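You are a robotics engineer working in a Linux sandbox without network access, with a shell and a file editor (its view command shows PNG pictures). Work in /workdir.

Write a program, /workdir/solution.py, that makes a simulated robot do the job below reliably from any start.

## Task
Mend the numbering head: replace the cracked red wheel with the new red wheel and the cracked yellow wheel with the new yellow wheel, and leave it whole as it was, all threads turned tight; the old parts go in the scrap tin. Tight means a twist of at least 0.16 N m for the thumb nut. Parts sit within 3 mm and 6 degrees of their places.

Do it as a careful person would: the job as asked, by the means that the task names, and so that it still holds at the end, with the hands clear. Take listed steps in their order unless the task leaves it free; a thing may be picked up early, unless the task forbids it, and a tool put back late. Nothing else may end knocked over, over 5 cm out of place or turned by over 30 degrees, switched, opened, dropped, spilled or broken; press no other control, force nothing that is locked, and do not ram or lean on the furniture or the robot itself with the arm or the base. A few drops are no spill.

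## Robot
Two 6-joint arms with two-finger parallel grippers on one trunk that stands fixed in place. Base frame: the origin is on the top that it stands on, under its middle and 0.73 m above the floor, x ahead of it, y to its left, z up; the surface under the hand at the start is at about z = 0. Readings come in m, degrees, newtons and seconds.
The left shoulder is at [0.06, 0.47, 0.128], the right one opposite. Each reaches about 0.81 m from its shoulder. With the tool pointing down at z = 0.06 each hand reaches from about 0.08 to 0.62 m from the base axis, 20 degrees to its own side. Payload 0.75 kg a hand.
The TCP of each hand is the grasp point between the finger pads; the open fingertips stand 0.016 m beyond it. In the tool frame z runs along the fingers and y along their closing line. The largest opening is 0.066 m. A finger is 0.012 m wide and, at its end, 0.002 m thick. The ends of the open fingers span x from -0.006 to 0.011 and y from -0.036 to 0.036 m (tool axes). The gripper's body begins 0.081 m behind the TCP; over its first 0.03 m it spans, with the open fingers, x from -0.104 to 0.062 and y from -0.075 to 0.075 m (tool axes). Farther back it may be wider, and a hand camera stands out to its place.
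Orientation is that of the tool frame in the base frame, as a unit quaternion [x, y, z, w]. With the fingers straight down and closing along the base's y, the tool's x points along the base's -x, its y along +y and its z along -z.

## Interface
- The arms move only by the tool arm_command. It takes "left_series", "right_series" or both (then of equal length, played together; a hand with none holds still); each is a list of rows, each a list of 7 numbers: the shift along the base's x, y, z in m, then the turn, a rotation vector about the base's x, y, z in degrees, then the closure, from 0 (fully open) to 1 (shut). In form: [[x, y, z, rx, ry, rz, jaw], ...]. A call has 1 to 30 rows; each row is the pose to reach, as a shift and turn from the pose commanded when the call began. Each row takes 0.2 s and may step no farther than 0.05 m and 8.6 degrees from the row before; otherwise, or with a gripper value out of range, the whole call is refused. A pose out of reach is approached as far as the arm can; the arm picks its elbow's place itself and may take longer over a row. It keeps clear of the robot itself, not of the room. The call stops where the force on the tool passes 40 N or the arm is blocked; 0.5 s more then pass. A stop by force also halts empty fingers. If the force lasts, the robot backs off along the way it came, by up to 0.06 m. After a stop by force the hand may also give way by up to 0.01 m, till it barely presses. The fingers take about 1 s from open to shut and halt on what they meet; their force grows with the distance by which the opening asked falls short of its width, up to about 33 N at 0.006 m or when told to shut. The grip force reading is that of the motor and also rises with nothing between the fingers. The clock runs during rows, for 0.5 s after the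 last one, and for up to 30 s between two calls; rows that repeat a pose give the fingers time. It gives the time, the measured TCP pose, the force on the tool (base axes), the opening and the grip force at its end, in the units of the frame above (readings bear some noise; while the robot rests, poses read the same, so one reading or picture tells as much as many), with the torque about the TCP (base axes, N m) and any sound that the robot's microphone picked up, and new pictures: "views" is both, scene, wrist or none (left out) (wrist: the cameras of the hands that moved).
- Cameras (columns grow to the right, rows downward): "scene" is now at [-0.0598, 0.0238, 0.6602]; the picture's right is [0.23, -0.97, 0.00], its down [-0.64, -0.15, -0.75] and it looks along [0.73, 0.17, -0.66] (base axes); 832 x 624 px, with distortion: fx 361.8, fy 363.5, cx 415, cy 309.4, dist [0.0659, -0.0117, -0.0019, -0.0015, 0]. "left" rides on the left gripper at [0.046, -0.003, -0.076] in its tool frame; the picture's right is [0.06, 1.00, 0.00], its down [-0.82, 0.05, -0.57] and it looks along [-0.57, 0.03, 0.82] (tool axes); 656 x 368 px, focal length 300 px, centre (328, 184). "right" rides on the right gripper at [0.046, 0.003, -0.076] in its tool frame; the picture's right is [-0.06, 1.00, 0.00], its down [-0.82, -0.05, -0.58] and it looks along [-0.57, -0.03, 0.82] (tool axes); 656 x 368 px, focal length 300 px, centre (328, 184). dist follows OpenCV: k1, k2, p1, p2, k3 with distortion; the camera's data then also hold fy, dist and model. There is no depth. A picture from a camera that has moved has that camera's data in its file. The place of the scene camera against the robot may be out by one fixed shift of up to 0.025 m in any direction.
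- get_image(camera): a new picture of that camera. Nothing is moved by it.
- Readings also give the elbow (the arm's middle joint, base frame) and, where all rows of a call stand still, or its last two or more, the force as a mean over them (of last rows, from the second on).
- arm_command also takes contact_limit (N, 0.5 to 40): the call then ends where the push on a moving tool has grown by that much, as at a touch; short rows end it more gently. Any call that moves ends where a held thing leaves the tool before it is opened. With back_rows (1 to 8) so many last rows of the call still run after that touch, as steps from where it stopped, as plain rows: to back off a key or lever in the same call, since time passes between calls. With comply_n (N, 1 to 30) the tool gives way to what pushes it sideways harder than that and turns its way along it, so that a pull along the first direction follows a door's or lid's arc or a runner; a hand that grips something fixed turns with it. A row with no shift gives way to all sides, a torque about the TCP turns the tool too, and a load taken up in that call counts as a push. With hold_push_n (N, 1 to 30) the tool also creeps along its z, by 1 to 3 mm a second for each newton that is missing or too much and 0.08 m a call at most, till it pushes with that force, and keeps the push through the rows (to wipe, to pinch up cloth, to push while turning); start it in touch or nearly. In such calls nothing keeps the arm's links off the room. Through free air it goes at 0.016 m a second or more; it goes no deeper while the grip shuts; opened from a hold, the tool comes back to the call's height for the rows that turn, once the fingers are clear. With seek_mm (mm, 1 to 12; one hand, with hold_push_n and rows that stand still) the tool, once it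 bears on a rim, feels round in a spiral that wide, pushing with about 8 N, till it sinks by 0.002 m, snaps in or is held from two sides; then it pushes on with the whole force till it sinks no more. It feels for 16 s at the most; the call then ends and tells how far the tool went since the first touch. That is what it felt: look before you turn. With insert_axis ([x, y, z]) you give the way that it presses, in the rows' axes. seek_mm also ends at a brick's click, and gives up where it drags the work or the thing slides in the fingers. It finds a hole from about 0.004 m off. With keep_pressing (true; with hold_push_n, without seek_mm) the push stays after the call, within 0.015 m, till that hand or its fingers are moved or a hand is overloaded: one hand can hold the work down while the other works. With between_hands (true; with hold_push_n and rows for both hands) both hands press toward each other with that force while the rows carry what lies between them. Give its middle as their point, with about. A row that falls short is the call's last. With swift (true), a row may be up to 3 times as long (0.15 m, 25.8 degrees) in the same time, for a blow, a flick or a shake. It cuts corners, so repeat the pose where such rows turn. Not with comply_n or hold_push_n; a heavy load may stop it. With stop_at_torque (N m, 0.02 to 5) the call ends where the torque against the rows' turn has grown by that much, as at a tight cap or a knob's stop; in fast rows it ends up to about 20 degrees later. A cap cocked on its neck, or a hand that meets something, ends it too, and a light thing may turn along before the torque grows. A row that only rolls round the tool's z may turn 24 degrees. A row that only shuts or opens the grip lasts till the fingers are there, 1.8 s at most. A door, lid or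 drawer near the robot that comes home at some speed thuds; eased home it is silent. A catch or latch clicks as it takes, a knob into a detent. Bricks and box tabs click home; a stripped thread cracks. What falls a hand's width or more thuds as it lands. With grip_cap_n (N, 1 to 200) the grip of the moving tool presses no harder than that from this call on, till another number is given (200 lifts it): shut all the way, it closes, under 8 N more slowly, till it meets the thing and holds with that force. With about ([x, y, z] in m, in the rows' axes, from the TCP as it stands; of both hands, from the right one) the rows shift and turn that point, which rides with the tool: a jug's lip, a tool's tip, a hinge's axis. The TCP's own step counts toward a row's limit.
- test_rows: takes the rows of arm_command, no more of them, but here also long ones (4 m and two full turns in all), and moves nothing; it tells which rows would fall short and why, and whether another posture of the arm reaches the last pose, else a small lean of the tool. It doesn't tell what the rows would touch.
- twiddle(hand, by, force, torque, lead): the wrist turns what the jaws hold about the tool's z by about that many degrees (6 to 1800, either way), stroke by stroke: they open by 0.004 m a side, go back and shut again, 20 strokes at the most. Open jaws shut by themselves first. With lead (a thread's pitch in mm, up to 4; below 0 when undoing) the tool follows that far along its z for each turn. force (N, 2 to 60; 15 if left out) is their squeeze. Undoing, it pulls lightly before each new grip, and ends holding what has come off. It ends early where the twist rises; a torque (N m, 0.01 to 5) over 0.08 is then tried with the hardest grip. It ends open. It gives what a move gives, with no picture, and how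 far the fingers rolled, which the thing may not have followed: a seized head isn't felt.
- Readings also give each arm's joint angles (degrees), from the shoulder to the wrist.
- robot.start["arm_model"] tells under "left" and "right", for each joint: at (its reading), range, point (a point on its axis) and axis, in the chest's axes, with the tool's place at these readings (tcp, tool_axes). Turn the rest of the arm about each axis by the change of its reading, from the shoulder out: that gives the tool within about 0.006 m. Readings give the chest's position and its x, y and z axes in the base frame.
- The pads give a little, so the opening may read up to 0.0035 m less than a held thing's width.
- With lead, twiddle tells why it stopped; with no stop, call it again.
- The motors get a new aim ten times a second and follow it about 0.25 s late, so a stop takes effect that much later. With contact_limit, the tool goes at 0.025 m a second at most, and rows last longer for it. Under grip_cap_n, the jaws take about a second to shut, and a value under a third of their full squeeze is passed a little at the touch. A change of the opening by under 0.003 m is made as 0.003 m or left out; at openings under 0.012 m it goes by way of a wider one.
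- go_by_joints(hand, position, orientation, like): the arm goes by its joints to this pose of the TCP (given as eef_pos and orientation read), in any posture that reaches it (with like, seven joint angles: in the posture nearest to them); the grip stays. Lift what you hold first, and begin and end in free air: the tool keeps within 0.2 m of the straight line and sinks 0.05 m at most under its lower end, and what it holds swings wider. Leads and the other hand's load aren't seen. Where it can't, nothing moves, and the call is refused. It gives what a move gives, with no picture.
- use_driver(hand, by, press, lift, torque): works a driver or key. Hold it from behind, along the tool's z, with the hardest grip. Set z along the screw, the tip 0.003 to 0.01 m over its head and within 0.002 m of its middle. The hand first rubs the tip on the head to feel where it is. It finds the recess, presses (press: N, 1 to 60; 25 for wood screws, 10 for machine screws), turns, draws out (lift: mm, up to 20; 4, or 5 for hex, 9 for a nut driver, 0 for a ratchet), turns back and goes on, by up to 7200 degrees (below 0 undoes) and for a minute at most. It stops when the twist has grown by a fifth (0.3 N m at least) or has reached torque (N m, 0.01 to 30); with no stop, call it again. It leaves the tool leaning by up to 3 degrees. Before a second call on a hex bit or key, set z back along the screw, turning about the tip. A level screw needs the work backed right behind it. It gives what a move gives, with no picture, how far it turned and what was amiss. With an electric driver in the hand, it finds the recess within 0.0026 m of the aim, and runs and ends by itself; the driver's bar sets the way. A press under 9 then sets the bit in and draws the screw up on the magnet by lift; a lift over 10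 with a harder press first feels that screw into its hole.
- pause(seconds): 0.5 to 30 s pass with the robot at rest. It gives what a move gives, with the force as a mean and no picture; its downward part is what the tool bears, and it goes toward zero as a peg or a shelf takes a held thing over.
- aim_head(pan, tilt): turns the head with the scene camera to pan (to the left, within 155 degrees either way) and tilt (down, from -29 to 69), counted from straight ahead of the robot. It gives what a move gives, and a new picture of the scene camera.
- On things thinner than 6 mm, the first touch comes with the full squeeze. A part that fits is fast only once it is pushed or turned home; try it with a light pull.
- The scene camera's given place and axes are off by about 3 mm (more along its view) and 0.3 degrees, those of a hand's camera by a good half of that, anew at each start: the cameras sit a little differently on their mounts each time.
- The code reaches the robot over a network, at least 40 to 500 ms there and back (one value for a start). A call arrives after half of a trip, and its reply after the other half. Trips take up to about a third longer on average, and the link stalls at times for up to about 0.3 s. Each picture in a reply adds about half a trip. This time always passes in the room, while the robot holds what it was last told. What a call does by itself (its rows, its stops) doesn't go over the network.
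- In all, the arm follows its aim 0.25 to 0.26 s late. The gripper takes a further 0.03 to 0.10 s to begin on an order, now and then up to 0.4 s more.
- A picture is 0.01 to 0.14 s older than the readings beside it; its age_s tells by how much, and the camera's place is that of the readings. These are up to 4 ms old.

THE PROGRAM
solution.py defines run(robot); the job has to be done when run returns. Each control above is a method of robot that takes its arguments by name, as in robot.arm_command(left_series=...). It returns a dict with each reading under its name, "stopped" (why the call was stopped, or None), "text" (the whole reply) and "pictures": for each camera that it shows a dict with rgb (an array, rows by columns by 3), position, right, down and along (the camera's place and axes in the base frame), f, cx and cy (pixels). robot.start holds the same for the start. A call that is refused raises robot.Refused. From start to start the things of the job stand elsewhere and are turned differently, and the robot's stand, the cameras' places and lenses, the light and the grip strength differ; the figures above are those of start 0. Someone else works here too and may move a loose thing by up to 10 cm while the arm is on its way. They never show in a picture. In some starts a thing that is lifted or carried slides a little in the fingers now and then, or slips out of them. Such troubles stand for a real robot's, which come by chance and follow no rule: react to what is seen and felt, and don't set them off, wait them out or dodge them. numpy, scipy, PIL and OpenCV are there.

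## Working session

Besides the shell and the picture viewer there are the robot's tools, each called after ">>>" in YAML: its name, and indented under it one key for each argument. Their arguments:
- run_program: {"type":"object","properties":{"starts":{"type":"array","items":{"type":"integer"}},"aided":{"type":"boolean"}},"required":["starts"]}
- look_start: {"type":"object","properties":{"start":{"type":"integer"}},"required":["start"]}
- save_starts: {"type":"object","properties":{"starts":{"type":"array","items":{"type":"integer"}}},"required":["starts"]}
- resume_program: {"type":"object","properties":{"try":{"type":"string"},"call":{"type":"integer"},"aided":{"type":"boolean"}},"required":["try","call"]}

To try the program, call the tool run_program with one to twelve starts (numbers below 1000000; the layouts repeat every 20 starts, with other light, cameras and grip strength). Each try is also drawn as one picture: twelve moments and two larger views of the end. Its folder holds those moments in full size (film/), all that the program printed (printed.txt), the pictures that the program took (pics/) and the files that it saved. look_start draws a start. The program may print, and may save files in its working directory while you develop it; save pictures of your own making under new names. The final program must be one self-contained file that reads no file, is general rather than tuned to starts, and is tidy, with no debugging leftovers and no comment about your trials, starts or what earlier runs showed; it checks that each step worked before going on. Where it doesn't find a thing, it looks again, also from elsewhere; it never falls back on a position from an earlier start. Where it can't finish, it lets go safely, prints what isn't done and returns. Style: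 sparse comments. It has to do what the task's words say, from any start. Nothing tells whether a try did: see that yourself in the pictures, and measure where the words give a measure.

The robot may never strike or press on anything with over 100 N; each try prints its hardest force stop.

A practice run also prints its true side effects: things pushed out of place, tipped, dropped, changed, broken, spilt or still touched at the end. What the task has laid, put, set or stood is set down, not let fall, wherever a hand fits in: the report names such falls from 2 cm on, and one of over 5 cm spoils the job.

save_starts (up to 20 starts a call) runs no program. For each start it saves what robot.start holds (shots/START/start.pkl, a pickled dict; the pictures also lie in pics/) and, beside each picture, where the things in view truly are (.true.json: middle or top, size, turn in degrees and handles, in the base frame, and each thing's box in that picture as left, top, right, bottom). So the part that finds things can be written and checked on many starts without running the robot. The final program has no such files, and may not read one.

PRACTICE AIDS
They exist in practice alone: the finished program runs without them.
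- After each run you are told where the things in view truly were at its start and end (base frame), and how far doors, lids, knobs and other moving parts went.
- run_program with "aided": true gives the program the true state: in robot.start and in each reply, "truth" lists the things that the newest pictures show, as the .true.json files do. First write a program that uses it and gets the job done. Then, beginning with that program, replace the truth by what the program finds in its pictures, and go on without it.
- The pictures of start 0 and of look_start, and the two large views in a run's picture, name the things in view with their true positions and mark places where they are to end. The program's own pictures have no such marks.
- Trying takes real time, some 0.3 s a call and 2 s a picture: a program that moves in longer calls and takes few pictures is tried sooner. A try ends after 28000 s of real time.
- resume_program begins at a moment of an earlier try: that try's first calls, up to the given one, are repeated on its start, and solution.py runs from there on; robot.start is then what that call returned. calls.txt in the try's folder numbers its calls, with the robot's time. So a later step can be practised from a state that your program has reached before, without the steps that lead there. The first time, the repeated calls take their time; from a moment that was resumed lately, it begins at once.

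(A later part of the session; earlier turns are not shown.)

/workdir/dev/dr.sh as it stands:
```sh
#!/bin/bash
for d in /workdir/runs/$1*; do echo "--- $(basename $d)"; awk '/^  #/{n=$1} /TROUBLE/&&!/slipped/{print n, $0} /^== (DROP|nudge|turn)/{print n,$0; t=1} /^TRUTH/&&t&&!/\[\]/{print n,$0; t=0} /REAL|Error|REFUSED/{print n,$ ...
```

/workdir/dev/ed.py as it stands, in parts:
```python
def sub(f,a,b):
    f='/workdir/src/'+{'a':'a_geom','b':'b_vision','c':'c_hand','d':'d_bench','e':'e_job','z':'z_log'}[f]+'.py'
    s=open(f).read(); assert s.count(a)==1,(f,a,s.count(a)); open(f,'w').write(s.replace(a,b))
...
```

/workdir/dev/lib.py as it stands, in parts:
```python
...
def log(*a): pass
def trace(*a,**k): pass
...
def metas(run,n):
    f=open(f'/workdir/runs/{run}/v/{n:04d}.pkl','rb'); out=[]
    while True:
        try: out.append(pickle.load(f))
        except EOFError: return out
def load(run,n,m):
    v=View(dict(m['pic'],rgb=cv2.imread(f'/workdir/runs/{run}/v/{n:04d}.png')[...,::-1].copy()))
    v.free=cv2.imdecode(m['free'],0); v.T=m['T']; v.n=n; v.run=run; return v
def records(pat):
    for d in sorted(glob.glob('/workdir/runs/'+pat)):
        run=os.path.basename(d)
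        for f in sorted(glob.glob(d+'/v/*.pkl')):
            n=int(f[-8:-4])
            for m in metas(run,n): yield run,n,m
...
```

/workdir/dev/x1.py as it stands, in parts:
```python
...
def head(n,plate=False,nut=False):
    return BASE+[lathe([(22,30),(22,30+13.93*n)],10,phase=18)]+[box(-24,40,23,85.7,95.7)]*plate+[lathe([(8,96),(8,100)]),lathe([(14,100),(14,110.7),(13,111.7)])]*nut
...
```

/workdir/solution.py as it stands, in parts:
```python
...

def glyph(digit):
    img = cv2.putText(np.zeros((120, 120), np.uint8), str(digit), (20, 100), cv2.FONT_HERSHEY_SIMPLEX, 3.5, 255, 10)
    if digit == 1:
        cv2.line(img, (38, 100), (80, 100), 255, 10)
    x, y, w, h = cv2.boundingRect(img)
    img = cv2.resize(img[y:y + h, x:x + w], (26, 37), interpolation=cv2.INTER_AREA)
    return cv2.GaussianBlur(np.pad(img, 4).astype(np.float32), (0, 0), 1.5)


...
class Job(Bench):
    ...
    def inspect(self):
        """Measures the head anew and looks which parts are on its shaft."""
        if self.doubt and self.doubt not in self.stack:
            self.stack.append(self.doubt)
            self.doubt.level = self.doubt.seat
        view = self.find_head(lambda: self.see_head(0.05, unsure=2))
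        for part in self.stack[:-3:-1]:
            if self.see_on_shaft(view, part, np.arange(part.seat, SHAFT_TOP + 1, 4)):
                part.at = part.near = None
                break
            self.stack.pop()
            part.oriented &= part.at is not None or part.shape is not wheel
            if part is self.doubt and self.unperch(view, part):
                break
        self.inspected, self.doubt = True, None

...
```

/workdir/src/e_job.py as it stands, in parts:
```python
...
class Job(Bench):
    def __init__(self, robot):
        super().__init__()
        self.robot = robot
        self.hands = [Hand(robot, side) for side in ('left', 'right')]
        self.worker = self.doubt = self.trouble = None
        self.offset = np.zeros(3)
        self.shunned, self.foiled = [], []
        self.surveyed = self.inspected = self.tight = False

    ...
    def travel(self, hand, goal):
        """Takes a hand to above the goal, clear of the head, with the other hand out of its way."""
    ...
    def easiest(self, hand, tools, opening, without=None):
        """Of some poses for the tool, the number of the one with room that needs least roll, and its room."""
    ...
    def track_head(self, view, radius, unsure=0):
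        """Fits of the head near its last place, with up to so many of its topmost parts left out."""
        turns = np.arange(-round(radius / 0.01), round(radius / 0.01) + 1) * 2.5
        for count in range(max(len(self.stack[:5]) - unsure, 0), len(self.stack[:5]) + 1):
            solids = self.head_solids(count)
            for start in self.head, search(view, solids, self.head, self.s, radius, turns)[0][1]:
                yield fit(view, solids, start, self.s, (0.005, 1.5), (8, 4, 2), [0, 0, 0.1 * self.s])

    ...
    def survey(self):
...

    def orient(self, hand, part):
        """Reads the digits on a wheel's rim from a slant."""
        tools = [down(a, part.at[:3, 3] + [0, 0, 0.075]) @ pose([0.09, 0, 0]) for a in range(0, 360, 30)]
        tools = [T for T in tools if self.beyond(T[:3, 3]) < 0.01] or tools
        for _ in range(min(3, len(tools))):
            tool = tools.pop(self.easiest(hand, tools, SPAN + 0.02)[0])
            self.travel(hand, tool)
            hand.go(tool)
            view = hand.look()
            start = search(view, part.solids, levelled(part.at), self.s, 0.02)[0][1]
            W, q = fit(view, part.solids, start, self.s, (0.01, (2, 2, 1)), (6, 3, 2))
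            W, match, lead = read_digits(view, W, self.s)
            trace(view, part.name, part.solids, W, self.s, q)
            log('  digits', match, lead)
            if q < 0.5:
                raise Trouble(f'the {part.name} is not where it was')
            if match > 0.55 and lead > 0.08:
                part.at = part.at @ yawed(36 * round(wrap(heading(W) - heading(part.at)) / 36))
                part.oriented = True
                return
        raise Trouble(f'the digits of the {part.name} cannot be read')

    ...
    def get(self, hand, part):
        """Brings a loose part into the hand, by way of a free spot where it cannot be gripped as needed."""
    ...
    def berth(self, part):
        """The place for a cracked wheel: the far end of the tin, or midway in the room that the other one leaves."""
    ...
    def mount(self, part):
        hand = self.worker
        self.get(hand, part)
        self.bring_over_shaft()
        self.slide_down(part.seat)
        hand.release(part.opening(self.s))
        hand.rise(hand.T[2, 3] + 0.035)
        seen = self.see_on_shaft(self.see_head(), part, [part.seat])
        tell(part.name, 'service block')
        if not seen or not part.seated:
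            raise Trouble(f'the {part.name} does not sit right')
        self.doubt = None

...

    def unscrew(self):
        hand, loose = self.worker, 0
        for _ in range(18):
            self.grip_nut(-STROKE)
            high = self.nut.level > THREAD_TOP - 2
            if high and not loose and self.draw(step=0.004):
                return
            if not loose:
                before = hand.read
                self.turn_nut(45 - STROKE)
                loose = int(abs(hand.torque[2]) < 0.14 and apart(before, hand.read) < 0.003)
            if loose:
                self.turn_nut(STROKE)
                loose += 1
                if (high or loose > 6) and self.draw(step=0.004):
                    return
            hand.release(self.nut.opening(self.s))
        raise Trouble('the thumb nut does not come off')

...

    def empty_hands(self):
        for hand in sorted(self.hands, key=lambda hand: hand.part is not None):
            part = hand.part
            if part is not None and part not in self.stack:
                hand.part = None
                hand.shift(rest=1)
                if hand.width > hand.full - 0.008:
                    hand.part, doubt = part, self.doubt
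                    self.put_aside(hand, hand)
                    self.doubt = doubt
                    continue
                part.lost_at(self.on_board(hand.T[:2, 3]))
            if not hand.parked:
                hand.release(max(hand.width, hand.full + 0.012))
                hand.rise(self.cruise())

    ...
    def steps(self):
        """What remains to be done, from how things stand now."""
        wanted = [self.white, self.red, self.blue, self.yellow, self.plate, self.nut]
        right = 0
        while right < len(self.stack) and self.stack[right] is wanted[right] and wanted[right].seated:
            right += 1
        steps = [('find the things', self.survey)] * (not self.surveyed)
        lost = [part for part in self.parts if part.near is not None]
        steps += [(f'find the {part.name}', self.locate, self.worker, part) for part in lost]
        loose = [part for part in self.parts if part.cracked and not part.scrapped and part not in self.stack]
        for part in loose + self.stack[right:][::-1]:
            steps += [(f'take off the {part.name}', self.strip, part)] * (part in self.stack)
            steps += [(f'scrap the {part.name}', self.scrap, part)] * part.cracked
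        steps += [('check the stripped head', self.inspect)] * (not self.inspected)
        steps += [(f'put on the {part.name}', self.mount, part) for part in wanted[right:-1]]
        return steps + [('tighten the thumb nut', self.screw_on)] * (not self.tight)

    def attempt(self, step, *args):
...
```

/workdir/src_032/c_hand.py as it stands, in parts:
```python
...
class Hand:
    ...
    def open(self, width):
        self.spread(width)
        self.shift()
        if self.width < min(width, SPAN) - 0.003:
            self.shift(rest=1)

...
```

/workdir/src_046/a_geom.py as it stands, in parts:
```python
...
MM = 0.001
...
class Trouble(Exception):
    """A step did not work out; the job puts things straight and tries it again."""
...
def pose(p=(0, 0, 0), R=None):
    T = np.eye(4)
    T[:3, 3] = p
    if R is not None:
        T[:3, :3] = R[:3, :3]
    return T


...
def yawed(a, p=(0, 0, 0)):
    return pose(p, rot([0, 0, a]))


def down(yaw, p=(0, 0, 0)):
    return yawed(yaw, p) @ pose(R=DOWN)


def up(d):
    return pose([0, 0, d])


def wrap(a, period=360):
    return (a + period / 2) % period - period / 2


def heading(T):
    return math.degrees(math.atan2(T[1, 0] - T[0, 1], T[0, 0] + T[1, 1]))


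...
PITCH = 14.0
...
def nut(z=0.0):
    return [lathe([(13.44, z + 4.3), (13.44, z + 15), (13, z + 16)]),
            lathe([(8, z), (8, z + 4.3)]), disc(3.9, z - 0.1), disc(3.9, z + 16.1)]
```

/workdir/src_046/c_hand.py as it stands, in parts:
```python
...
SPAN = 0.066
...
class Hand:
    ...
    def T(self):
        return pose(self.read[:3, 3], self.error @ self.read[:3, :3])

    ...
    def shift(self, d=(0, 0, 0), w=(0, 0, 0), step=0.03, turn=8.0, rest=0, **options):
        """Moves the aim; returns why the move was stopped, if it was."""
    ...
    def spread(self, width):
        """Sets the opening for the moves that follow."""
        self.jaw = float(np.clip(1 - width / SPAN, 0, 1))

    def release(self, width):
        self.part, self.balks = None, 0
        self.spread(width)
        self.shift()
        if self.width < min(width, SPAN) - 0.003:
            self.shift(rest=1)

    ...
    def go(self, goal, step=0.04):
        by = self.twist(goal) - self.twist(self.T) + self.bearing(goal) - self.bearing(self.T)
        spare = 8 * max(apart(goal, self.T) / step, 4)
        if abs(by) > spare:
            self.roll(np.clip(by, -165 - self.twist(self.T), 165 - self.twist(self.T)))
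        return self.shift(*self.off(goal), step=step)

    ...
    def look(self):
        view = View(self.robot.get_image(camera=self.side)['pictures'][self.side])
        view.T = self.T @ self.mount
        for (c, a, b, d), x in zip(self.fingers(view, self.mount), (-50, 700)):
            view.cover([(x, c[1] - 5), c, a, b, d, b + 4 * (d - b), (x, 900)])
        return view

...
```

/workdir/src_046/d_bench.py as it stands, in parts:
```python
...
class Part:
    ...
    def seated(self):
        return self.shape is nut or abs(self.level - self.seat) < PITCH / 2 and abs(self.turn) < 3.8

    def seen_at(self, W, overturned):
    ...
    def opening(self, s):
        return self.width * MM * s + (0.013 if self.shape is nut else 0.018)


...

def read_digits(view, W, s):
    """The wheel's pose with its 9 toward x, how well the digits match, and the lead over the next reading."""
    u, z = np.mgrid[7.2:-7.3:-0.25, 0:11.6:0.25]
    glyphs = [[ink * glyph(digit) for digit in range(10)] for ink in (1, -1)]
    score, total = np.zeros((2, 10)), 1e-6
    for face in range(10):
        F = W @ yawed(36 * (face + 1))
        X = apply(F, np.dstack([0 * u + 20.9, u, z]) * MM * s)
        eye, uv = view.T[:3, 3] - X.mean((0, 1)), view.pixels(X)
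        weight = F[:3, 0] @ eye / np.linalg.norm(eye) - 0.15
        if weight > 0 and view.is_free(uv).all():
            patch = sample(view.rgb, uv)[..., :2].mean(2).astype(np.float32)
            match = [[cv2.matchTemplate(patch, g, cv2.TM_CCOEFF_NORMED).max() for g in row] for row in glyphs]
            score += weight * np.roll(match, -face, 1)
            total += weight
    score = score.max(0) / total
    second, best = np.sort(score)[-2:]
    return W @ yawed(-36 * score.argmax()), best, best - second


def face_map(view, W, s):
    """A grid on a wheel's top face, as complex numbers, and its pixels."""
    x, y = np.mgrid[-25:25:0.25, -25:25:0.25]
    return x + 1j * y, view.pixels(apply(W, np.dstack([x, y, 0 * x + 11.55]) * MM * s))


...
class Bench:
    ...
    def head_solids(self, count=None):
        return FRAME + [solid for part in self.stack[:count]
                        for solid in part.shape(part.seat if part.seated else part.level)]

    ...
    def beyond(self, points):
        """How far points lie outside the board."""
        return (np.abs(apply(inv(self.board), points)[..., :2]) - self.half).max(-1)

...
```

>>> resume_program:
  try: "046_start158"
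  call: 569
  aided: true

```text
start 158: the program ran to its end; ended at 700 s after 19 calls; force stops 0; side effects: head nut is still touched; picture: runs/050_start158/film.png
truly, at the start (base frame, m): white wheel middle [0.305, 0.015, 0.046], turned -87.0 degrees; red wheel middle [0.378, 0.2, 0.017], turned 35.0 degrees; blue wheel middle [0.305, 0.015, 0.073], turned -87.0 degrees; yellow wheel middle [0.396, 0.33, 0.017], turned 26.0 degrees; end plate middle [0.306, 0.008, 0.098], turned -87.0 degrees; thumb nut middle [0.305, 0.015, 0.111], turned -87.0 degrees; cracked red wheel middle [0.305, 0.015, 0.06], turned -87.0 degrees; cracked yellow wheel middle [0.305, 0.015, 0.087], turned -87.0 degrees; scrap tin top [0.369, -0.185, 0.014], turned -87.0 degrees; postage printer print key middle [0.568, -0.456, 0.129], slid to -0.0 (shut 0.0, open 0.003); service block middle [0.305, 0.015, 0.063], turned -87.0 degrees; grey baize board middle [0.305, 0.015, 0.005], turned -87.0 degrees; postage printer middle [0.58, -0.455, 0.062], turned -87.0 degrees; numbering press knob middle [0.313, -0.68, 0.074], turned to -0.0 degrees (shut 0.0, open 18.0); sleeve heat sealer bar middle [0.552, 0.254, 0.096], turned to -0.0 degrees (shut 0.0, open 24.0); numbering press middle [0.317, -0.68, 0.042], turned -87.0 degrees
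truly, at the end (base frame, m): white wheel middle [0.306, 0.015, 0.046], turned -86.0 degrees; red wheel middle [0.306, 0.015, 0.06], turned -86.0 degrees; blue wheel middle [0.306, 0.015, 0.073], turned -86.0 degrees; yellow wheel middle [0.306, 0.015, 0.087], turned -66.0 degrees; end plate middle [0.307, 0.007, 0.098], turned -87.0 degrees; thumb nut middle [0.306, 0.015, 0.111], turned 161.0 degrees; cracked red wheel middle [0.37, -0.168, 0.021], turned -178.0 degrees; cracked yellow wheel middle [0.37, -0.212, 0.021], turned -177.0 degrees; scrap tin top [0.369, -0.186, 0.014], turned -87.0 degrees; service block middle [0.306, 0.015, 0.063], turned -87.0 degrees; grey baize board middle [0.306, 0.015, 0.005], turned -87.0 degrees; scrap tin middle [0.369, -0.186, 0.021], turned -87.0 degrees; numbering press knob middle [0.313, -0.68, 0.074], turned to -0.0 degrees (shut 0.0, open 18.0); leaflet middle [0.569, -0.168, 0.123], turned -92.0 degrees; postage printer print key middle [0.568, -0.456, 0.129], slid to -0.0 (shut 0.0, open 0.003); sleeve heat sealer bar middle [0.552, 0.254, 0.096], turned to -0.0 degrees (shut 0.0, open 24.0)
truly, parts that move: postage printer print key slides from 0 (shut) to 3 (open) mm: -0 at the start, -0 to -0 on the way, -0 at the end; numbering press knob turns from 0 (shut) to 18 (open) degrees: -0 at the start, -0 to -0 on the way, -0 at the end; sleeve heat sealer bar turns from 0 (shut) to 24 (open) degrees: -0 at the start, -0 to -0 on the way, -0 at the end
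```

```bash
cd /workdir && cp dev/final_046.py solution.py && cut -c1-330 runs/050_start158/log.txt | sed "s/'//g; s/(white.*(blue/(blue/"
```

```text
0 [304.2  11.8 125.8] [-2.1  2.8  7.1] [(blue w, -86.0, 0, 73.0), (yellow, -66.0, 0, 87.0), (end pl, -87.0, 0, 98.0), (thumb , -39.0, 0, 112.0), (servic, -87.0, 0, 63.0)]
570 [305.3  12.2 120.4] [-2.   0.4  1.6] [(blue w, -86.0, 1, 73.0), (yellow, -66.0, 1, 87.0), (end pl, -87.0, 1, 98.0), (thumb , -40.0, 0, 112.0), (servic, -87.0, 0, 63.0)]
571 [305.7  12.8 182.4] [-1.9  3.4 -0.6] [(blue w, -86.0, 0, 73.0), (yellow, -66.0, 0, 87.0), (end pl, -87.0, 0, 98.0), (thumb , -40.0, 0, 112.0), (servic, -87.0, 0, 63.0)]
572 [305.7  11.6 183.6] [-3.1  4.  -1.4] [(blue w, -86.0, 0, 73.0), (yellow, -66.0, 0, 87.0), (end pl, -87.0, 0, 98.0), (thumb , -40.0, 0, 112.0), (servic, -87.0, 0, 63.0)]
573 [305.8   9.5 180.7] [ 0.1 -1.5  1.7] [(blue w, -86.0, 0, 73.0), (yellow, -66.0, 0, 87.0), (end pl, -87.0, 0, 98.0), (thumb , -40.0, 0, 112.0), (servic, -87.0, 0, 63.0)]
575 [304.8  11.2 138.4] [ 1.7 -3.2  0.6] [(blue w, -86.0, 0, 73.0), (yellow, -66.0, 0, 87.0), (end pl, -87.0, 0, 98.0), (thumb , -40.0, 0, 112.0), (servic, -87.0, 0, 63.0)]
577 [305.6  12.  128.3] [ 1.4 -4.2 -0.3] [(blue w, -86.0, 0, 73.0), (yellow, -66.0, 0, 87.0), (end pl, -87.0, 0, 98.0), (thumb , -40.0, 0, 112.0), (servic, -87.0, 0, 63.0)]
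578 [305.1  11.7 128.2] [ 2.1 -3.4  1.1] [(blue w, -86.0, 0, 73.0), (yellow, -66.0, 0, 87.0), (end pl, -87.0, 0, 98.0), (thumb , -39.0, 0, 112.0), (servic, -87.0, 0, 63.0)]
579 [304.9  11.7 128. ] [ 0.  -0.6  7.7] [(blue w, -86.0, 0, 73.0), (yellow, -66.0, 0, 87.0), (end pl, -87.0, 0, 98.0), (thumb , -39.0, 0, 112.0), (servic, -87.0, 0, 63.0)]
580 [304.8  10.1 126.6] [-0.2  0.   8.2] [(blue w, -86.0, 0, 73.0), (yellow, -66.0, 0, 87.0), (end pl, -87.0, 0, 98.0), (thumb , 161.0, 0, 111.0), (servic, -87.0, 0, 63.0)]
```

```bash
cd /workdir && python dev/replay.py 046_start158 557 569 > solution.py
```

```text
(no output)
```

>>> resume_program:
  try: "046_start158"
  call: 557
  aided: true

```text
start 158: the program ran to its end; ended at 682 s after 21 calls; force stops 0; side effects: head nut is still touched; picture: runs/051_start158/film.png
truly, at the start (base frame, m): white wheel middle [0.305, 0.015, 0.046], turned -87.0 degrees; red wheel middle [0.378, 0.2, 0.017], turned 35.0 degrees; blue wheel middle [0.305, 0.015, 0.073], turned -87.0 degrees; yellow wheel middle [0.396, 0.33, 0.017], turned 26.0 degrees; end plate middle [0.306, 0.008, 0.098], turned -87.0 degrees; thumb nut middle [0.305, 0.015, 0.111], turned -87.0 degrees; cracked red wheel middle [0.305, 0.015, 0.06], turned -87.0 degrees; cracked yellow wheel middle [0.305, 0.015, 0.087], turned -87.0 degrees; scrap tin top [0.369, -0.185, 0.014], turned -87.0 degrees; postage printer print key middle [0.568, -0.456, 0.129], slid to -0.0 (shut 0.0, open 0.003); service block middle [0.305, 0.015, 0.063], turned -87.0 degrees; grey baize board middle [0.305, 0.015, 0.005], turned -87.0 degrees; postage printer middle [0.58, -0.455, 0.062], turned -87.0 degrees; numbering press knob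 middle [0.313, -0.68, 0.074], turned to -0.0 degrees (shut 0.0, open 18.0); sleeve heat sealer bar middle [0.552, 0.254, 0.096], turned to -0.0 degrees (shut 0.0, open 24.0); numbering press middle [0.317, -0.68, 0.042], turned -87.0 degrees
truly, at the end (base frame, m): white wheel middle [0.306, 0.015, 0.046], turned -86.0 degrees; red wheel middle [0.306, 0.015, 0.06], turned -86.0 degrees; blue wheel middle [0.306, 0.015, 0.073], turned -86.0 degrees; yellow wheel middle [0.306, 0.015, 0.087], turned -66.0 degrees; end plate middle [0.307, 0.008, 0.098], turned -87.0 degrees; thumb nut middle [0.306, 0.015, 0.112], turned -39.0 degrees; cracked red wheel middle [0.37, -0.168, 0.021], turned -178.0 degrees; cracked yellow wheel middle [0.37, -0.212, 0.021], turned -177.0 degrees; scrap tin top [0.369, -0.186, 0.014], turned -87.0 degrees; service block middle [0.306, 0.015, 0.063], turned -87.0 degrees; grey baize board middle [0.306, 0.015, 0.005], turned -87.0 degrees; scrap tin middle [0.369, -0.186, 0.021], turned -87.0 degrees; numbering press knob middle [0.313, -0.68, 0.074], turned to -0.0 degrees (shut 0.0, open 18.0); leaflet middle [0.569, -0.168, 0.123], turned -92.0 degrees; postage printer print key middle [0.568, -0.456, 0.129], slid to -0.0 (shut 0.0, open 0.003); sleeve heat sealer bar middle [0.552, 0.254, 0.096], turned to -0.0 degrees (shut 0.0, open 24.0)
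truly, parts that move: postage printer print key slides from 0 (shut) to 3 (open) mm: -0 at the start, -0 to -0 on the way, -0 at the end; numbering press knob turns from 0 (shut) to 18 (open) degrees: -0 at the start, -0 to -0 on the way, -0 at the end; sleeve heat sealer bar turns from 0 (shut) to 24 (open) degrees: -0 at the start, -0 to -0 on the way, -0 at the end
```

```bash
cd /workdir && cp dev/final_046.py solution.py && cut -c1-330 runs/051_start158/log.txt | sed "s/'//g; s/(white.*(blue/(blue/"
```

```text
0 [304.   12.1 125.7] [-2.2  5.   6.4] [(blue w, -86.0, 0, 73.0), (yellow, -66.0, 0, 87.0), (end pl, -87.0, 0, 98.0), (thumb , -76.0, 0, 113.0), (servic, -87.0, 0, 63.0)]
558 [304.8  11.1 120.9] [-1.7  0.8  1.4] [(blue w, -86.0, 0, 73.0), (yellow, -66.0, 0, 87.0), (end pl, -87.0, 1, 98.0), (thumb , -77.0, 0, 113.0), (servic, -87.0, 0, 63.0)]
559 [304.9  11.5 180.8] [-1.8  3.4 -0.5] [(blue w, -86.0, 0, 73.0), (yellow, -66.0, 0, 87.0), (end pl, -87.0, 0, 98.0), (thumb , -77.0, 0, 113.0), (servic, -87.0, 0, 63.0)]
560 [301.3   8.9 182.7] [-2.2  2.3 -0.7] [(blue w, -86.0, 0, 73.0), (yellow, -66.0, 0, 87.0), (end pl, -87.0, 0, 98.0), (thumb , -77.0, 0, 113.0), (servic, -87.0, 0, 63.0)]
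561 [303.2  10.8 179.7] [-2.4  3.3 -0.5] [(blue w, -86.0, 0, 73.0), (yellow, -66.0, 0, 87.0), (end pl, -87.0, 0, 98.0), (thumb , -77.0, 0, 113.0), (servic, -87.0, 0, 63.0)]
563 [305.5  10.5 145.2] [ 0.2 -2.1  1.5] [(blue w, -86.0, 0, 73.0), (yellow, -66.0, 0, 87.0), (end pl, -87.0, 0, 98.0), (thumb , -77.0, 0, 113.0), (servic, -87.0, 0, 63.0)]
565 [305.6  12.4 128.6] [ 1.6 -2.2  0.1] [(blue w, -86.0, 0, 73.0), (yellow, -66.0, 0, 87.0), (end pl, -87.0, 0, 98.0), (thumb , -77.0, 0, 113.0), (servic, -87.0, 0, 63.0)]
566 [304.9  13.4 128.3] [-0.1  0.1 -0.3] [(blue w, -86.0, 0, 73.0), (yellow, -66.0, 0, 87.0), (end pl, -87.0, 0, 98.0), (thumb , -77.0, 0, 113.0), (servic, -87.0, 0, 63.0)]
567 [304.9  13.4 128.2] [-0.9  1.2  8. ] [(blue w, -86.0, 0, 73.0), (yellow, -66.0, 0, 87.0), (end pl, -87.0, 0, 98.0), (thumb , -77.0, 0, 113.0), (servic, -87.0, 0, 63.0)]
568 [305.4   8.6 127.2] [ 1.2 -2.6  3.5] [(blue w, -86.0, 0, 73.0), (yellow, -66.0, 0, 87.0), (end pl, -87.0, 0, 98.0), (thumb , 124.0, 0, 113.0), (servic, -87.0, 0, 63.0)]
569 [303.2  12.7 124.5] [-4.9  5.2  8.7] [(blue w, -86.0, 0, 73.0), (yellow, -66.0, 0, 87.0), (end pl, -87.0, 0, 98.0), (thumb , -39.0, 0, 112.0), (servic, -87.0, 0, 63.0)]
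```

```bash
cd /workdir && cat dev/lib.py dev/ed.py dev/mk.sh; sed -n 95,158p src/a_geom.py; sed -n 1,70p src/b_vision.py
```

```text
import sys,pickle,glob,json,os,time
sys.path.insert(0,'/workdir/dev')
from dbg import sheet
for _f in sorted(glob.glob('/workdir/src/[a-y]_*.py')): exec(compile(open(_f).read(),_f,'exec'))
np.set_printoptions(precision=2,suppress=True,linewidth=200)
def log(*a): pass
def trace(*a,**k): pass
def keep(*a,**k): pass
def tell(*a): pass
def show(T): return None if T is None else [round(float(v),1) for v in (*T[:3,3]*1000,*np.degrees(T[:2,2]),heading(T if T[2,2]>0 else T[:3,:3]@DOWN))]
def metas(run,n):
    f=open(f'/workdir/runs/{run}/v/{n:04d}.pkl','rb'); out=[]
    while True:
        try: out.append(pickle.load(f))
        except EOFError: return out
def load(run,n,m):
    v=View(dict(m['pic'],rgb=cv2.imread(f'/workdir/runs/{run}/v/{n:04d}.png')[...,::-1].copy()))
    v.free=cv2.imdecode(m['free'],0); v.T=m['T']; v.n=n; v.run=run; return v
def records(pat):
    for d in sorted(glob.glob('/workdir/runs/'+pat)):
        run=os.path.basename(d)
        for f in sorted(glob.glob(d+'/v/*.pkl')):
            n=int(f[-8:-4])
            for m in metas(run,n): yield run,n,m
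def truth(run): return pickle.load(open(f'/workdir/runs/{run}/truth.pkl','rb'))
def things(k,c='scene'): return {t['name']:t for t in json.load(open(f'/workdir/shots/{k}/pics/000_{c}.true.json'))['things'] if 'tilt' in t}
def draw(v,items=(),text='',sc=1,box=None):
    im=cv2.resize((255*(v.rgb/255)**0.75).astype(np.uint8),None,fx=sc,fy=sc,interpolation=cv2.INTER_CUBIC)
    for k,it in enumerate(items):
        uv=it if isinstance(it,np.ndarray) else outline(v,*it)[1]
        for u,w in uv[v.is_free(uv)]:
            x,y=int(round((u+.5)*sc-.5)),int(round((w+.5)*sc-.5)); d=2 if sc>1 else 1
            im[y:y+d,x:x+d]=[(0,255,0),(0,255,255),(255,0,255),(255,255,0)][k%4]
    if box is not None:
        b=(np.array(box)*sc).astype(int).clip(0); im=im[b[1]:b[3],b[0]:b[2]].copy()
    cv2.putText(im,text,(4,14),0,0.45,(255,255,255),1); return im
def save(ims,cols): sheet(ims,cols,'/workdir/pics/m.png')
def sub(f,a,b):
    f='/workdir/src/'+{'a':'a_geom','b':'b_vision','c':'c_hand','d':'d_bench','e':'e_job','z':'z_log'}[f]+'.py'
    s=open(f).read(); assert s.count(a)==1,(f,a,s.count(a)); open(f,'w').write(s.replace(a,b))
def redef(f,name,new):
    import re
    f='/workdir/src/'+{'a':'a_geom','b':'b_vision','c':'c_hand','d':'d_bench','e':'e_job','z':'z_log'}[f]+'.py'
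    L=open(f).read().split('\n'); i=[k for k,l in enumerate(L) if re.match(r'\s*(def|class) '+name+r'\b',l)]; assert len(i)==1,(name,i); i=i[0]
    ind=len(L[i])-len(L[i].lstrip()); j=i+1
    while j<len(L) and (not L[j].strip() or len(L[j])-len(L[j].lstrip())>ind): j+=1
    if new:
        while not L[j-1].strip(): j-=1
    open(f,'w').write('\n'.join(L[:i]+(new.strip('\n').split('\n') if new else [])+L[j:]))
#!/bin/bash
cd /workdir && cat src/[a-e]_*.py src/z_log.py > solution.py && python -c "import ast;ast.parse(open('solution.py').read())" && (python -m pyflakes solution.py 2>/dev/null | head; true)
    def __init__(self, points):
        self.points = P = np.asarray(points, float) * MM
        hull = ConvexHull(P)
        self.planes = np.unique(hull.equations.round(9), axis=0)
        rows = []
        for i, tri in enumerate(hull.simplices):
            for k, j in enumerate(hull.neighbors[i]):
                n1, n2 = hull.equations[i, :3], hull.equations[j, :3]
                if j > i and n1 @ n2 < 0.9999:
                    a, b = np.delete(tri, k)
                    rows.append([P[a], P[b], n1, n2])
        self.a, self.b, self.n1, self.n2 = np.array(rows).transpose(1, 0, 2)
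        self.sharp = (self.n1 * self.n2).sum(1) < math.cos(math.radians(50))

    def edges(self, eye):
        f1 = (self.n1 * (eye - self.a)).sum(1) > 0
        f2 = (self.n2 * (eye - self.a)).sum(1) > 0
        seen = (f1 != f2) | (f1 & self.sharp)
        return self.a[seen], self.b[seen]

    def hides(self, X, eye):
        n, d = self.planes[:, :3], self.planes[:, 3] + 0.05 * MM
        u, v = X @ n.T + d, (eye - X) @ n.T
        t = -u / np.where(np.abs(v) < 1e-12, 1e-12, v)
        return np.where(v < 0, t, 0).max(1).clip(0) < np.where(v >= 0, t, 1).min(1)


def lathe(profile, n=24, x=0.0, phase=0.0):
    return Solid(np.vstack([circle(r, z, n, x, phase) for r, z in profile]))


def disc(r, z, x=0.0):
    return Solid(np.vstack([circle(r, z, 20, x), [[x, 0, z - 0.05]]]))


def box(x0, x1, y, z0, z1, r=0.0):
    bevel = r * np.array([(1, 0, 0), (0, 1, 0), (0, 0, 1), (.71, .71, 0), (.71, 0, .71), (0, .71, .71)])
    corner = np.array([x1 - x0, 2 * y, z1 - z0]) / 2 - r + bevel
    points = np.vstack([corner * [i, j, k] for i in (-1, 1) for j in (-1, 1) for k in (-1, 1)])
    return Solid(np.unique(points, axis=0) + [(x0 + x1) / 2, 0, (z0 + z1) / 2])


# The head's design in mm, z along the shaft and x toward the guide pin. Its scale is measured.

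PITCH = 14.0
SHAFT_TOP = 107.1
FRAME = [box(-58.9, 58.9, 42.3, 0, 20, 2), box(-23.6, 40.1, 23, 20, 30),
         lathe([(3.06, 30), (3.06, 97.9), (1.75, 100.2)], 12, x=31.1),
         lathe([(4, 30), (4, 105), (3, SHAFT_TOP)], 12)]
BLOCK = FRAME[0].points.max(0)


def wheel(z=0.0):
    return [lathe([(22, z), (22, z + 11.55)], 10, phase=18),
            lathe([(10.14, z + 11.55), (10.14, z + 13.6)]), disc(4.1, z + 13.7)]


def plate(z=0.0):
    return [box(-23.6, 40.1, 23, z, z + 10), disc(4.5, z + 10.1), disc(3.6, z + 10.1, 31.1)]


def nut(z=0.0):
    return [lathe([(13.44, z + 4.3), (13.44, z + 15), (13, z + 16)]),
            lathe([(8, z), (8, z + 4.3)]), disc(3.9, z - 0.1), disc(3.9, z + 16.1)]


class View:
    """A picture with its camera. Its tone holds log brightness, redness and yellowness."""

    def __init__(self, pic):
        self.rgb, self.f, self.c = pic['rgb'], pic['f'], np.array([pic['cx'], pic['cy']])
        if pic.get('dist') is not None:
            lens, plain = (np.array([[self.f, 0, self.c[0]], [0, fy, self.c[1]], [0, 0, 1]])
                           for fy in (pic['fy'], self.f))
            self.rgb = cv2.undistort(self.rgb, lens, np.array(pic['dist']), None, plain)
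        axes = np.c_[pic['right'], pic['down'], pic['along']]
        self.T = pose(pic['position'], Rotation.from_matrix(axes).as_matrix())
        r, g, b = cv2.split(np.log(cv2.GaussianBlur(self.rgb.astype(np.float32), (0, 0), 0.7) + 20))
        self.tone = cv2.merge([(r + g + b) / 3, 1.5 * (r - g), (r + g) / 2 - b])
        self.free = np.ones(self.rgb.shape[:2], np.uint8)

    def project(self, Xc):
        return self.f * Xc[..., :2] / np.maximum(Xc[..., 2:], 1e-3) + self.c

    def pixels(self, X):
        return self.project(apply(inv(self.T), X))

    def is_free(self, uv):
        h, w = self.free.shape
        u, v = np.moveaxis(np.round(uv).astype(int), -1, 0)
        inside = (u > 2) & (u < w - 3) & (v > 2) & (v < h - 3)
        return inside & (self.free[v.clip(0, h - 1), u.clip(0, w - 1)] > 0)

    def cover(self, polygon):
        mask = cv2.fillPoly(np.zeros_like(self.free), [np.round(polygon).astype(np.int32)], 1)
        self.free = self.free & (1 - cv2.dilate(mask, np.ones((9, 9), np.uint8)))

    def median_tone(self, X):
        uv = self.pixels(X)
        uv = uv[self.is_free(uv)]
        return np.median(sample(self.tone, uv), 0) if len(uv) else np.zeros(3)

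    @cached_property
    def grain(self):
        """Each pixel's edge direction, as a vector at twice its angle, about 1 long on a clear edge."""
        gx, gy = (cv2.Sobel(self.tone, cv2.CV_32F, *order) / 8 for order in ((1, 0), (0, 1)))
        xx, yy, xy = (gx * gx).sum(2), (gy * gy).sum(2), (gx * gy).sum(2)
        return cv2.GaussianBlur(np.dstack([xx - yy, 2 * xy]) / (xx + yy + 0.03 ** 2)[..., None], (0, 0), 1.0)


def sample(img, uv):
    flat = uv.astype(np.float32).reshape(uv.shape[0], -1, 2)
    out = cv2.remap(img, flat[..., 0], flat[..., 1], cv2.INTER_LINEAR, borderMode=cv2.BORDER_REPLICATE)
    return out.reshape(uv.shape[:-1] + img.shape[2:])


def outline(view, solids, W, s, gap=3.0):
    """Points on the visible edges of the solids at pose W and scale s, with their pixels and normals."""
    T = inv(view.T) @ W
    eye = inv(T)[:3, 3] / s
    a, b = (np.vstack(ends) for ends in zip(*(solid.edges(eye) for solid in solids)))
    length = np.linalg.norm(view.project(apply(T, a * s)) - view.project(apply(T, b * s)), axis=1).clip(0, 600)
    run = np.cumsum(length)
    marks = np.arange(gap / 2, run[-1], gap)
    e = np.searchsorted(run, marks)
    D = (b - a)[e]
    X = b[e] - D * ((run[e] - marks) / length[e])[:, None]
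    seen = ~np.any([solid.hides(X, eye) for solid in solids], 0)
    X, D = X[seen] * s, D[seen]
    uv = view.project(apply(T, X))
    t = view.project(apply(T, X + 1e-3 * D)) - uv
    t /= np.linalg.norm(t, axis=1, keepdims=True) + 1e-12
    return X, uv, np.c_[-t[:, 1], t[:, 0]]
```

```bash
cd /workdir && diff -r src src_046 && sed -n 1,14p src/a_geom.py && python - <<'E'
exec(open('dev/ed.py').read())
sub('d','''def read_digits(view, W, s):
    """The wheel's pose with its 9 toward x, how well the digits match, and the lead over the next reading."""
    u, z = np.mgrid[7.2:-7.3:-0.25, 0:11.6:0.25]
''','''def read_digits(view, W, s, play=1.7):
    """The wheel's pose with its 9 toward x, how well the digits match, and the lead over the next reading."""
    u, z = np.mgrid[5.5 + play:-5.6 - play:-0.25, 0:11.6:0.25]
''')
sub('d','''def face_map(''','''def digit_turn(view, W, s):
    """How far a wheel is turned from a pose, going by its digits alone; 0 if they are not legible."""
    seen, match, _ = max((read_digits(view, W @ yawed(turn), s, play=0) for turn in range(-18, 18)), key=quality)
    log('  digit turn', wrap(heading(seen) - heading(W)), match, _)
    return wrap(heading(seen) - heading(W)) * (match > 0.45)


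def face_map(''')
sub('d','''        return self.shape is nut or abs(self.level - self.seat) < PITCH / 2 and abs(self.turn) < 3.8
''','''        return self.shape is nut or abs(self.level - self.seat) < PITCH / 2 and abs(self.turn) < 3.8 and self.oriented
''')
sub('e','''    def orient(self, hand, part):
        """Reads the digits on a wheel's rim from a slant."""
        tools = [down(a, part.at[:3, 3] + [0, 0, 0.075]) @ pose([0.09, 0, 0]) for a in range(0, 360, 30)]
        tools = [T for T in tools if self.beyond(T[:3, 3]) < 0.01] or tools
        for _ in range(min(3, len(tools))):
            tool = tools.pop(self.easiest(hand, tools, SPAN + 0.02)[0])
            self.travel(hand, tool)
            hand.go(tool)
            view = hand.look()
''','''    def slants(self, hand, tools):
        """Pictures from up to three of some poses for the tool, the easiest first."""
        tools = [T for T in tools if self.beyond(T[:3, 3]) < 0.01] or tools
        for _ in range(min(3, len(tools))):
            tool = tools.pop(self.easiest(hand, tools, SPAN + 0.02)[0])
            self.travel(hand, tool)
            hand.go(tool)
            yield hand.look()

    def orient(self, hand, part):
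        """Reads the digits on a wheel's rim from a slant."""
        tools = [down(a, part.at[:3, 3] + [0, 0, 0.075]) @ pose([0.09, 0, 0]) for a in range(0, 360, 30)]
        for view in self.slants(hand, tools):
''')
sub('e','''    def empty_hands(self):''','''    def proofread(self):
        """Reads the digits of the finished head. A wheel that shows turned from every side has to be set anew."""
        hand, turns = self.worker, dict.fromkeys(self.stack[:4], 0.0)
        hand.spread(SPAN)
        tools = [self.head @ down(a, [0, 0, 0.11]) @ pose([0.1, 0, 0]) for a in (-108, -72, -12, 12, 72, 108)]
        for view in self.slants(hand, sorted(tools, key=hand.lack)[:4]):
            W, q = max(self.track_head(view, 0.025), key=quality)
            trace(view, 'proof', self.head_solids(), W, self.s, q)
            if q > 0.55:
                turns = {part: digit_turn(view, W @ up(part.seat * MM * self.s), self.s) for part in turns}
                turns = {part: turn for part, turn in turns.items() if abs(turn) > 5.5}
            if not turns:
                self.proved = True
                return
        for part, turn in turns.items():
            part.turn, part.oriented = wrap(turn, 36), not turn
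        raise Trouble('the digits are not seen to line up')

    def empty_hands(self):''')
sub('e','''self.surveyed = self.inspected = self.tight = False''','''self.surveyed = self.inspected = self.tight = self.proved = False''')
sub('e','''        return steps + [('tighten the thumb nut', self.screw_on)] * (not self.tight)
''','''        steps += [('tighten the thumb nut', self.screw_on)] * (right < len(wanted) or not self.tight)
        return steps + [('check the digits', self.proofread)] * (not self.proved)
''')
sub('e','''    def unscrew(self):
        hand, loose = self.worker, 0
''','''    def leave_nut(self):
        """Stops bearing down before it lets go, or the fingers would drop onto the plate and jolt the wheels."""
        if self.worker.force[2] > 2:
            self.worker.shift([0, 0, 0.007])
        self.worker.release(self.nut.opening(self.s))

    def unscrew(self):
        hand, loose, self.tight = self.worker, 0, False
''')
sub('e','''            hand.release(self.nut.opening(self.s))
        raise Trouble('the thumb nut does not come off')''','''            self.leave_nut()
        raise Trouble('the thumb nut does not come off')''')
sub('e','''            hand.release(part.opening(self.s))
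        log('== screw')''','''            self.leave_nut()
        log('== screw')''')
sub('e','''            hand.release(part.opening(self.s))
            if tight:''','''            self.leave_nut()
            if tight:''')
E
cat > dev/x_158.py <<'E'
def _run(robot):
    job = Job(robot)
    job.stack = [job.white, job.red, job.blue, job.yellow, job.plate, job.nut]
    job.old_red.scrapped = job.old_yellow.scrapped = True
    job.red.at = job.yellow.at = pose()
    job.red.oriented = job.yellow.oriented = True
    job.survey()
    job.red.at = job.yellow.at = None
    job.old_yellow.at = job.berth(job.old_yellow)
    job.old_red.at = job.berth(job.old_red)
    job.inspected = job.tight = True
    job.run()
E
cat > dev/t_dig.py <<'E'
exec(open('/workdir/dev/lib.py').read())
n0=0
for run,n,m in records(sys.argv[1]):
    if m.get('name')=='head' and any(x.get('name')=='held end plate' for x in metas(run,n)) and n>300:
        v=load(run,n,m); W,s=m['W'],m['s']; out=[]; t=time.time()
        for k in range(4):
            Wk=W@up((30+14*k)*MM*s)
            seen,match,lead=max((read_digits(v,Wk@yawed(a),s,play=0) for a in range(-18,18)),key=quality)
            out.append((round(wrap(heading(seen)-heading(W))),round(match,2),round(lead,2)))
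        print(run,n,out,round(time.time()-t,1))
E
python dev/t_dig.py '046_*' | sed 's/np.float64//g'
```

```text
"""Mends the numbering head: strips it, scraps the cracked wheels and builds it up with the new ones."""
import math
from collections import Counter
from functools import cached_property

import cv2
import numpy as np
from scipy.optimize import least_squares
from scipy.spatial import ConvexHull
from scipy.spatial.transform import Rotation

MM = 0.001
DOWN = np.diag([-1.0, 1.0, -1.0])

046_start155 401 [(0, (0.66), (0.13)), (0, (0.77), (0.2)), (-2, (0.79), (0.23)), (1, (0.81), (0.21))] 2.8
046_start156 418 [(0, (0.73), (0.18)), (0, (0.77), (0.21)), (0, (0.77), (0.22)), (0, (0.85), (0.25))] 2.8
046_start157 444 [(1, (0.67), (0.15)), (1, (0.74), (0.2)), (-1, (0.76), (0.2)), (0, (0.79), (0.23))] 2.7
046_start158 466 [(1, (0.69), (0.06)), (1, (0.61), (0.14)), (0, (0.72), (0.18)), (0, (0.77), (0.22))] 2.4
046_start159 542 [(-1, (0.63), (0.19)), (-2, (0.76), (0.19)), (0, (0.54), (0.12)), (0, (0.82), (0.22))] 2.8
046_start160 437 [(147, (0.43), (0.05)), (0, (0.47), (0.11)), (0, (0.68), (0.17)), (0, (0.81), (0.23))] 2.7
046_start161 472 [(102, (0.4), (0.11)), (-2, (0.58), (0.16)), (-1, (0.73), (0.22)), (0, (0.8), (0.22))] 2.5
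046_start162 463 [(-1, (0.75), (0.19)), (0, (0.77), (0.17)), (-1, (0.78), (0.26)), (0, (0.83), (0.26))] 2.1
046_start163 446 [(-109, (0.53), (0.17)), (-1, (0.74), (0.15)), (-1, (0.72), (0.13)), (-1, (0.77), (0.19))] 2.3
046_start164 490 [(-78, (0.56), (0.15)), (-2, (0.72), (0.18)), (-1, (0.57), (0.15)), (-1, (0.84), (0.27))] 2.3
046_start165 461 [(-1, (0.6), (0.0)), (-1, (0.7), (0.08)), (-1, (0.71), (0.15)), (0, (0.72), (0.19))] 2.2
046_start167 474 [(3, (0.71), (0.14)), (1, (0.71), (0.18)), (2, (0.75), (0.21)), (1, (0.82), (0.27))] 2.9
```

```bash
cd /workdir && python - <<'E'
exec(open('dev/ed.py').read())
sub('e','''                part.at = part.near = None
                break
''','''                part.oriented |= part.near is not None
                part.at = part.near = None
                break
''')
sub('d','(match > 0.45)','(match > 0.6)')
sub('a','from functools import cached_property','from functools import cached_property, lru_cache')
sub('d','def glyph(digit):','@lru_cache\ndef glyph(digit):')
E
cat src/[a-e]_*.py src/z_log.py dev/x_158.py > solution.py; python -m pyflakes solution.py | head
```

```text
python3.13: No module named pyflakes
```

>>> resume_program:
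  try: "046_start158"
  call: 589

```text
start 158: the program ran to its end; ended at 750 s after 28 calls; force stops 0; side effects: none; picture: runs/052_start158/film.png
truly, at the start (base frame, m): white wheel middle [0.305, 0.015, 0.046], turned -87.0 degrees; red wheel middle [0.378, 0.2, 0.017], turned 35.0 degrees; blue wheel middle [0.305, 0.015, 0.073], turned -87.0 degrees; yellow wheel middle [0.396, 0.33, 0.017], turned 26.0 degrees; end plate middle [0.306, 0.008, 0.098], turned -87.0 degrees; thumb nut middle [0.305, 0.015, 0.111], turned -87.0 degrees; cracked red wheel middle [0.305, 0.015, 0.06], turned -87.0 degrees; cracked yellow wheel middle [0.305, 0.015, 0.087], turned -87.0 degrees; scrap tin top [0.369, -0.185, 0.014], turned -87.0 degrees; postage printer print key middle [0.568, -0.456, 0.129], slid to -0.0 (shut 0.0, open 0.003); service block middle [0.305, 0.015, 0.063], turned -87.0 degrees; grey baize board middle [0.305, 0.015, 0.005], turned -87.0 degrees; postage printer middle [0.58, -0.455, 0.062], turned -87.0 degrees; numbering press knob middle [0.313, -0.68, 0.074], turned to -0.0 degrees (shut 0.0, open 18.0); sleeve heat sealer bar middle [0.552, 0.254, 0.096], turned to -0.0 degrees (shut 0.0, open 24.0); numbering press middle [0.317, -0.68, 0.042], turned -87.0 degrees
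truly, at the end (base frame, m): white wheel middle [0.306, 0.015, 0.046], turned -86.0 degrees; red wheel middle [0.306, 0.015, 0.06], turned -86.0 degrees; blue wheel middle [0.306, 0.015, 0.073], turned -86.0 degrees; yellow wheel middle [0.306, 0.015, 0.087], turned -66.0 degrees; end plate middle [0.307, 0.007, 0.098], turned -87.0 degrees; thumb nut middle [0.306, 0.015, 0.111], turned 127.0 degrees; cracked red wheel middle [0.37, -0.168, 0.021], turned -178.0 degrees; cracked yellow wheel middle [0.37, -0.212, 0.021], turned -177.0 degrees; scrap tin top [0.369, -0.186, 0.014], turned -87.0 degrees; library seal press lever middle [0.23, 0.467, 0.132], turned to -0.0 degrees (shut 0.0, open 26.0); library seal press seal die middle [0.257, 0.468, 0.058], slid to -0.0 (shut 0.0, open 0.016); library seal press middle [0.257, 0.468, 0.049], turned -87.0 degrees; coin counting bank zero key middle [0.464, 0.535, 0.079], slid to -0.0 (shut 0.0, open 0.003); hole punch lever middle [0.224, 0.657, 0.074], turned to -0.0 degrees (shut 0.0, open 20.0); numbering press knob middle [0.313, -0.68, 0.074], turned to -0.0 degrees (shut 0.0, open 18.0); postage printer print key middle [0.568, -0.456, 0.129], slid to -0.0 (shut 0.0, open 0.003)
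truly, parts that move: postage printer print key slides from 0 (shut) to 3 (open) mm: -0 at the start, -0 to -0 on the way, -0 at the end; numbering press knob turns from 0 (shut) to 18 (open) degrees: -0 at the start, -0 to -0 on the way, -0 at the end; sleeve heat sealer bar turns from 0 (shut) to 24 (open) degrees: -0 at the start, -0 to -0 on the way, -0 at the end; library seal press lever turns from 0 (shut) to 26 (open) degrees: -0 at the start, -0 to -0 on the way, -0 at the end; library seal press seal die slides from 0 (shut) to 16 (open) mm: -0 at the start, -0 to -0 on the way, -0 at the end; hole punch lever turns from 0 (shut) to 20 (open) degrees: -0 at the start, -0 to -0 on the way, -0 at the end; coin counting bank lid turns from 0 (shut) to 100 (open) degrees: -0 at the start, -0 to -0 on the way, -0 at the end; coin counting bank zero key slides from 0 (shut) to 3 (open) mm: -0 at the start, -0 to -0 on the way, -0 at the end
```

```bash
cd /workdir && cp dev/final_046.py solution.py && grep -E '=====|TROUBLE|digit|proof|REAL|Error' runs/052_start158/log.txt | cut -c1-200
```

```text
===== check the digits
  see 19 proof q0.71 [309.4, 11.7, 12.8, 0.5, 0.5, -83.9]
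  digit turn 2.0 0.678 0.238
  digit turn 2.0 0.702 0.21
  digit turn 1.0 0.711 0.22
  digit turn 21.0 0.611 0.135
  see 23 proof q0.69 [309.3, 13.9, 12.7, 0.1, 0.3, -83.9]
  digit turn 21.0 0.577 0.152
REAL 49.1 CPU 9.826 04:02:30
```

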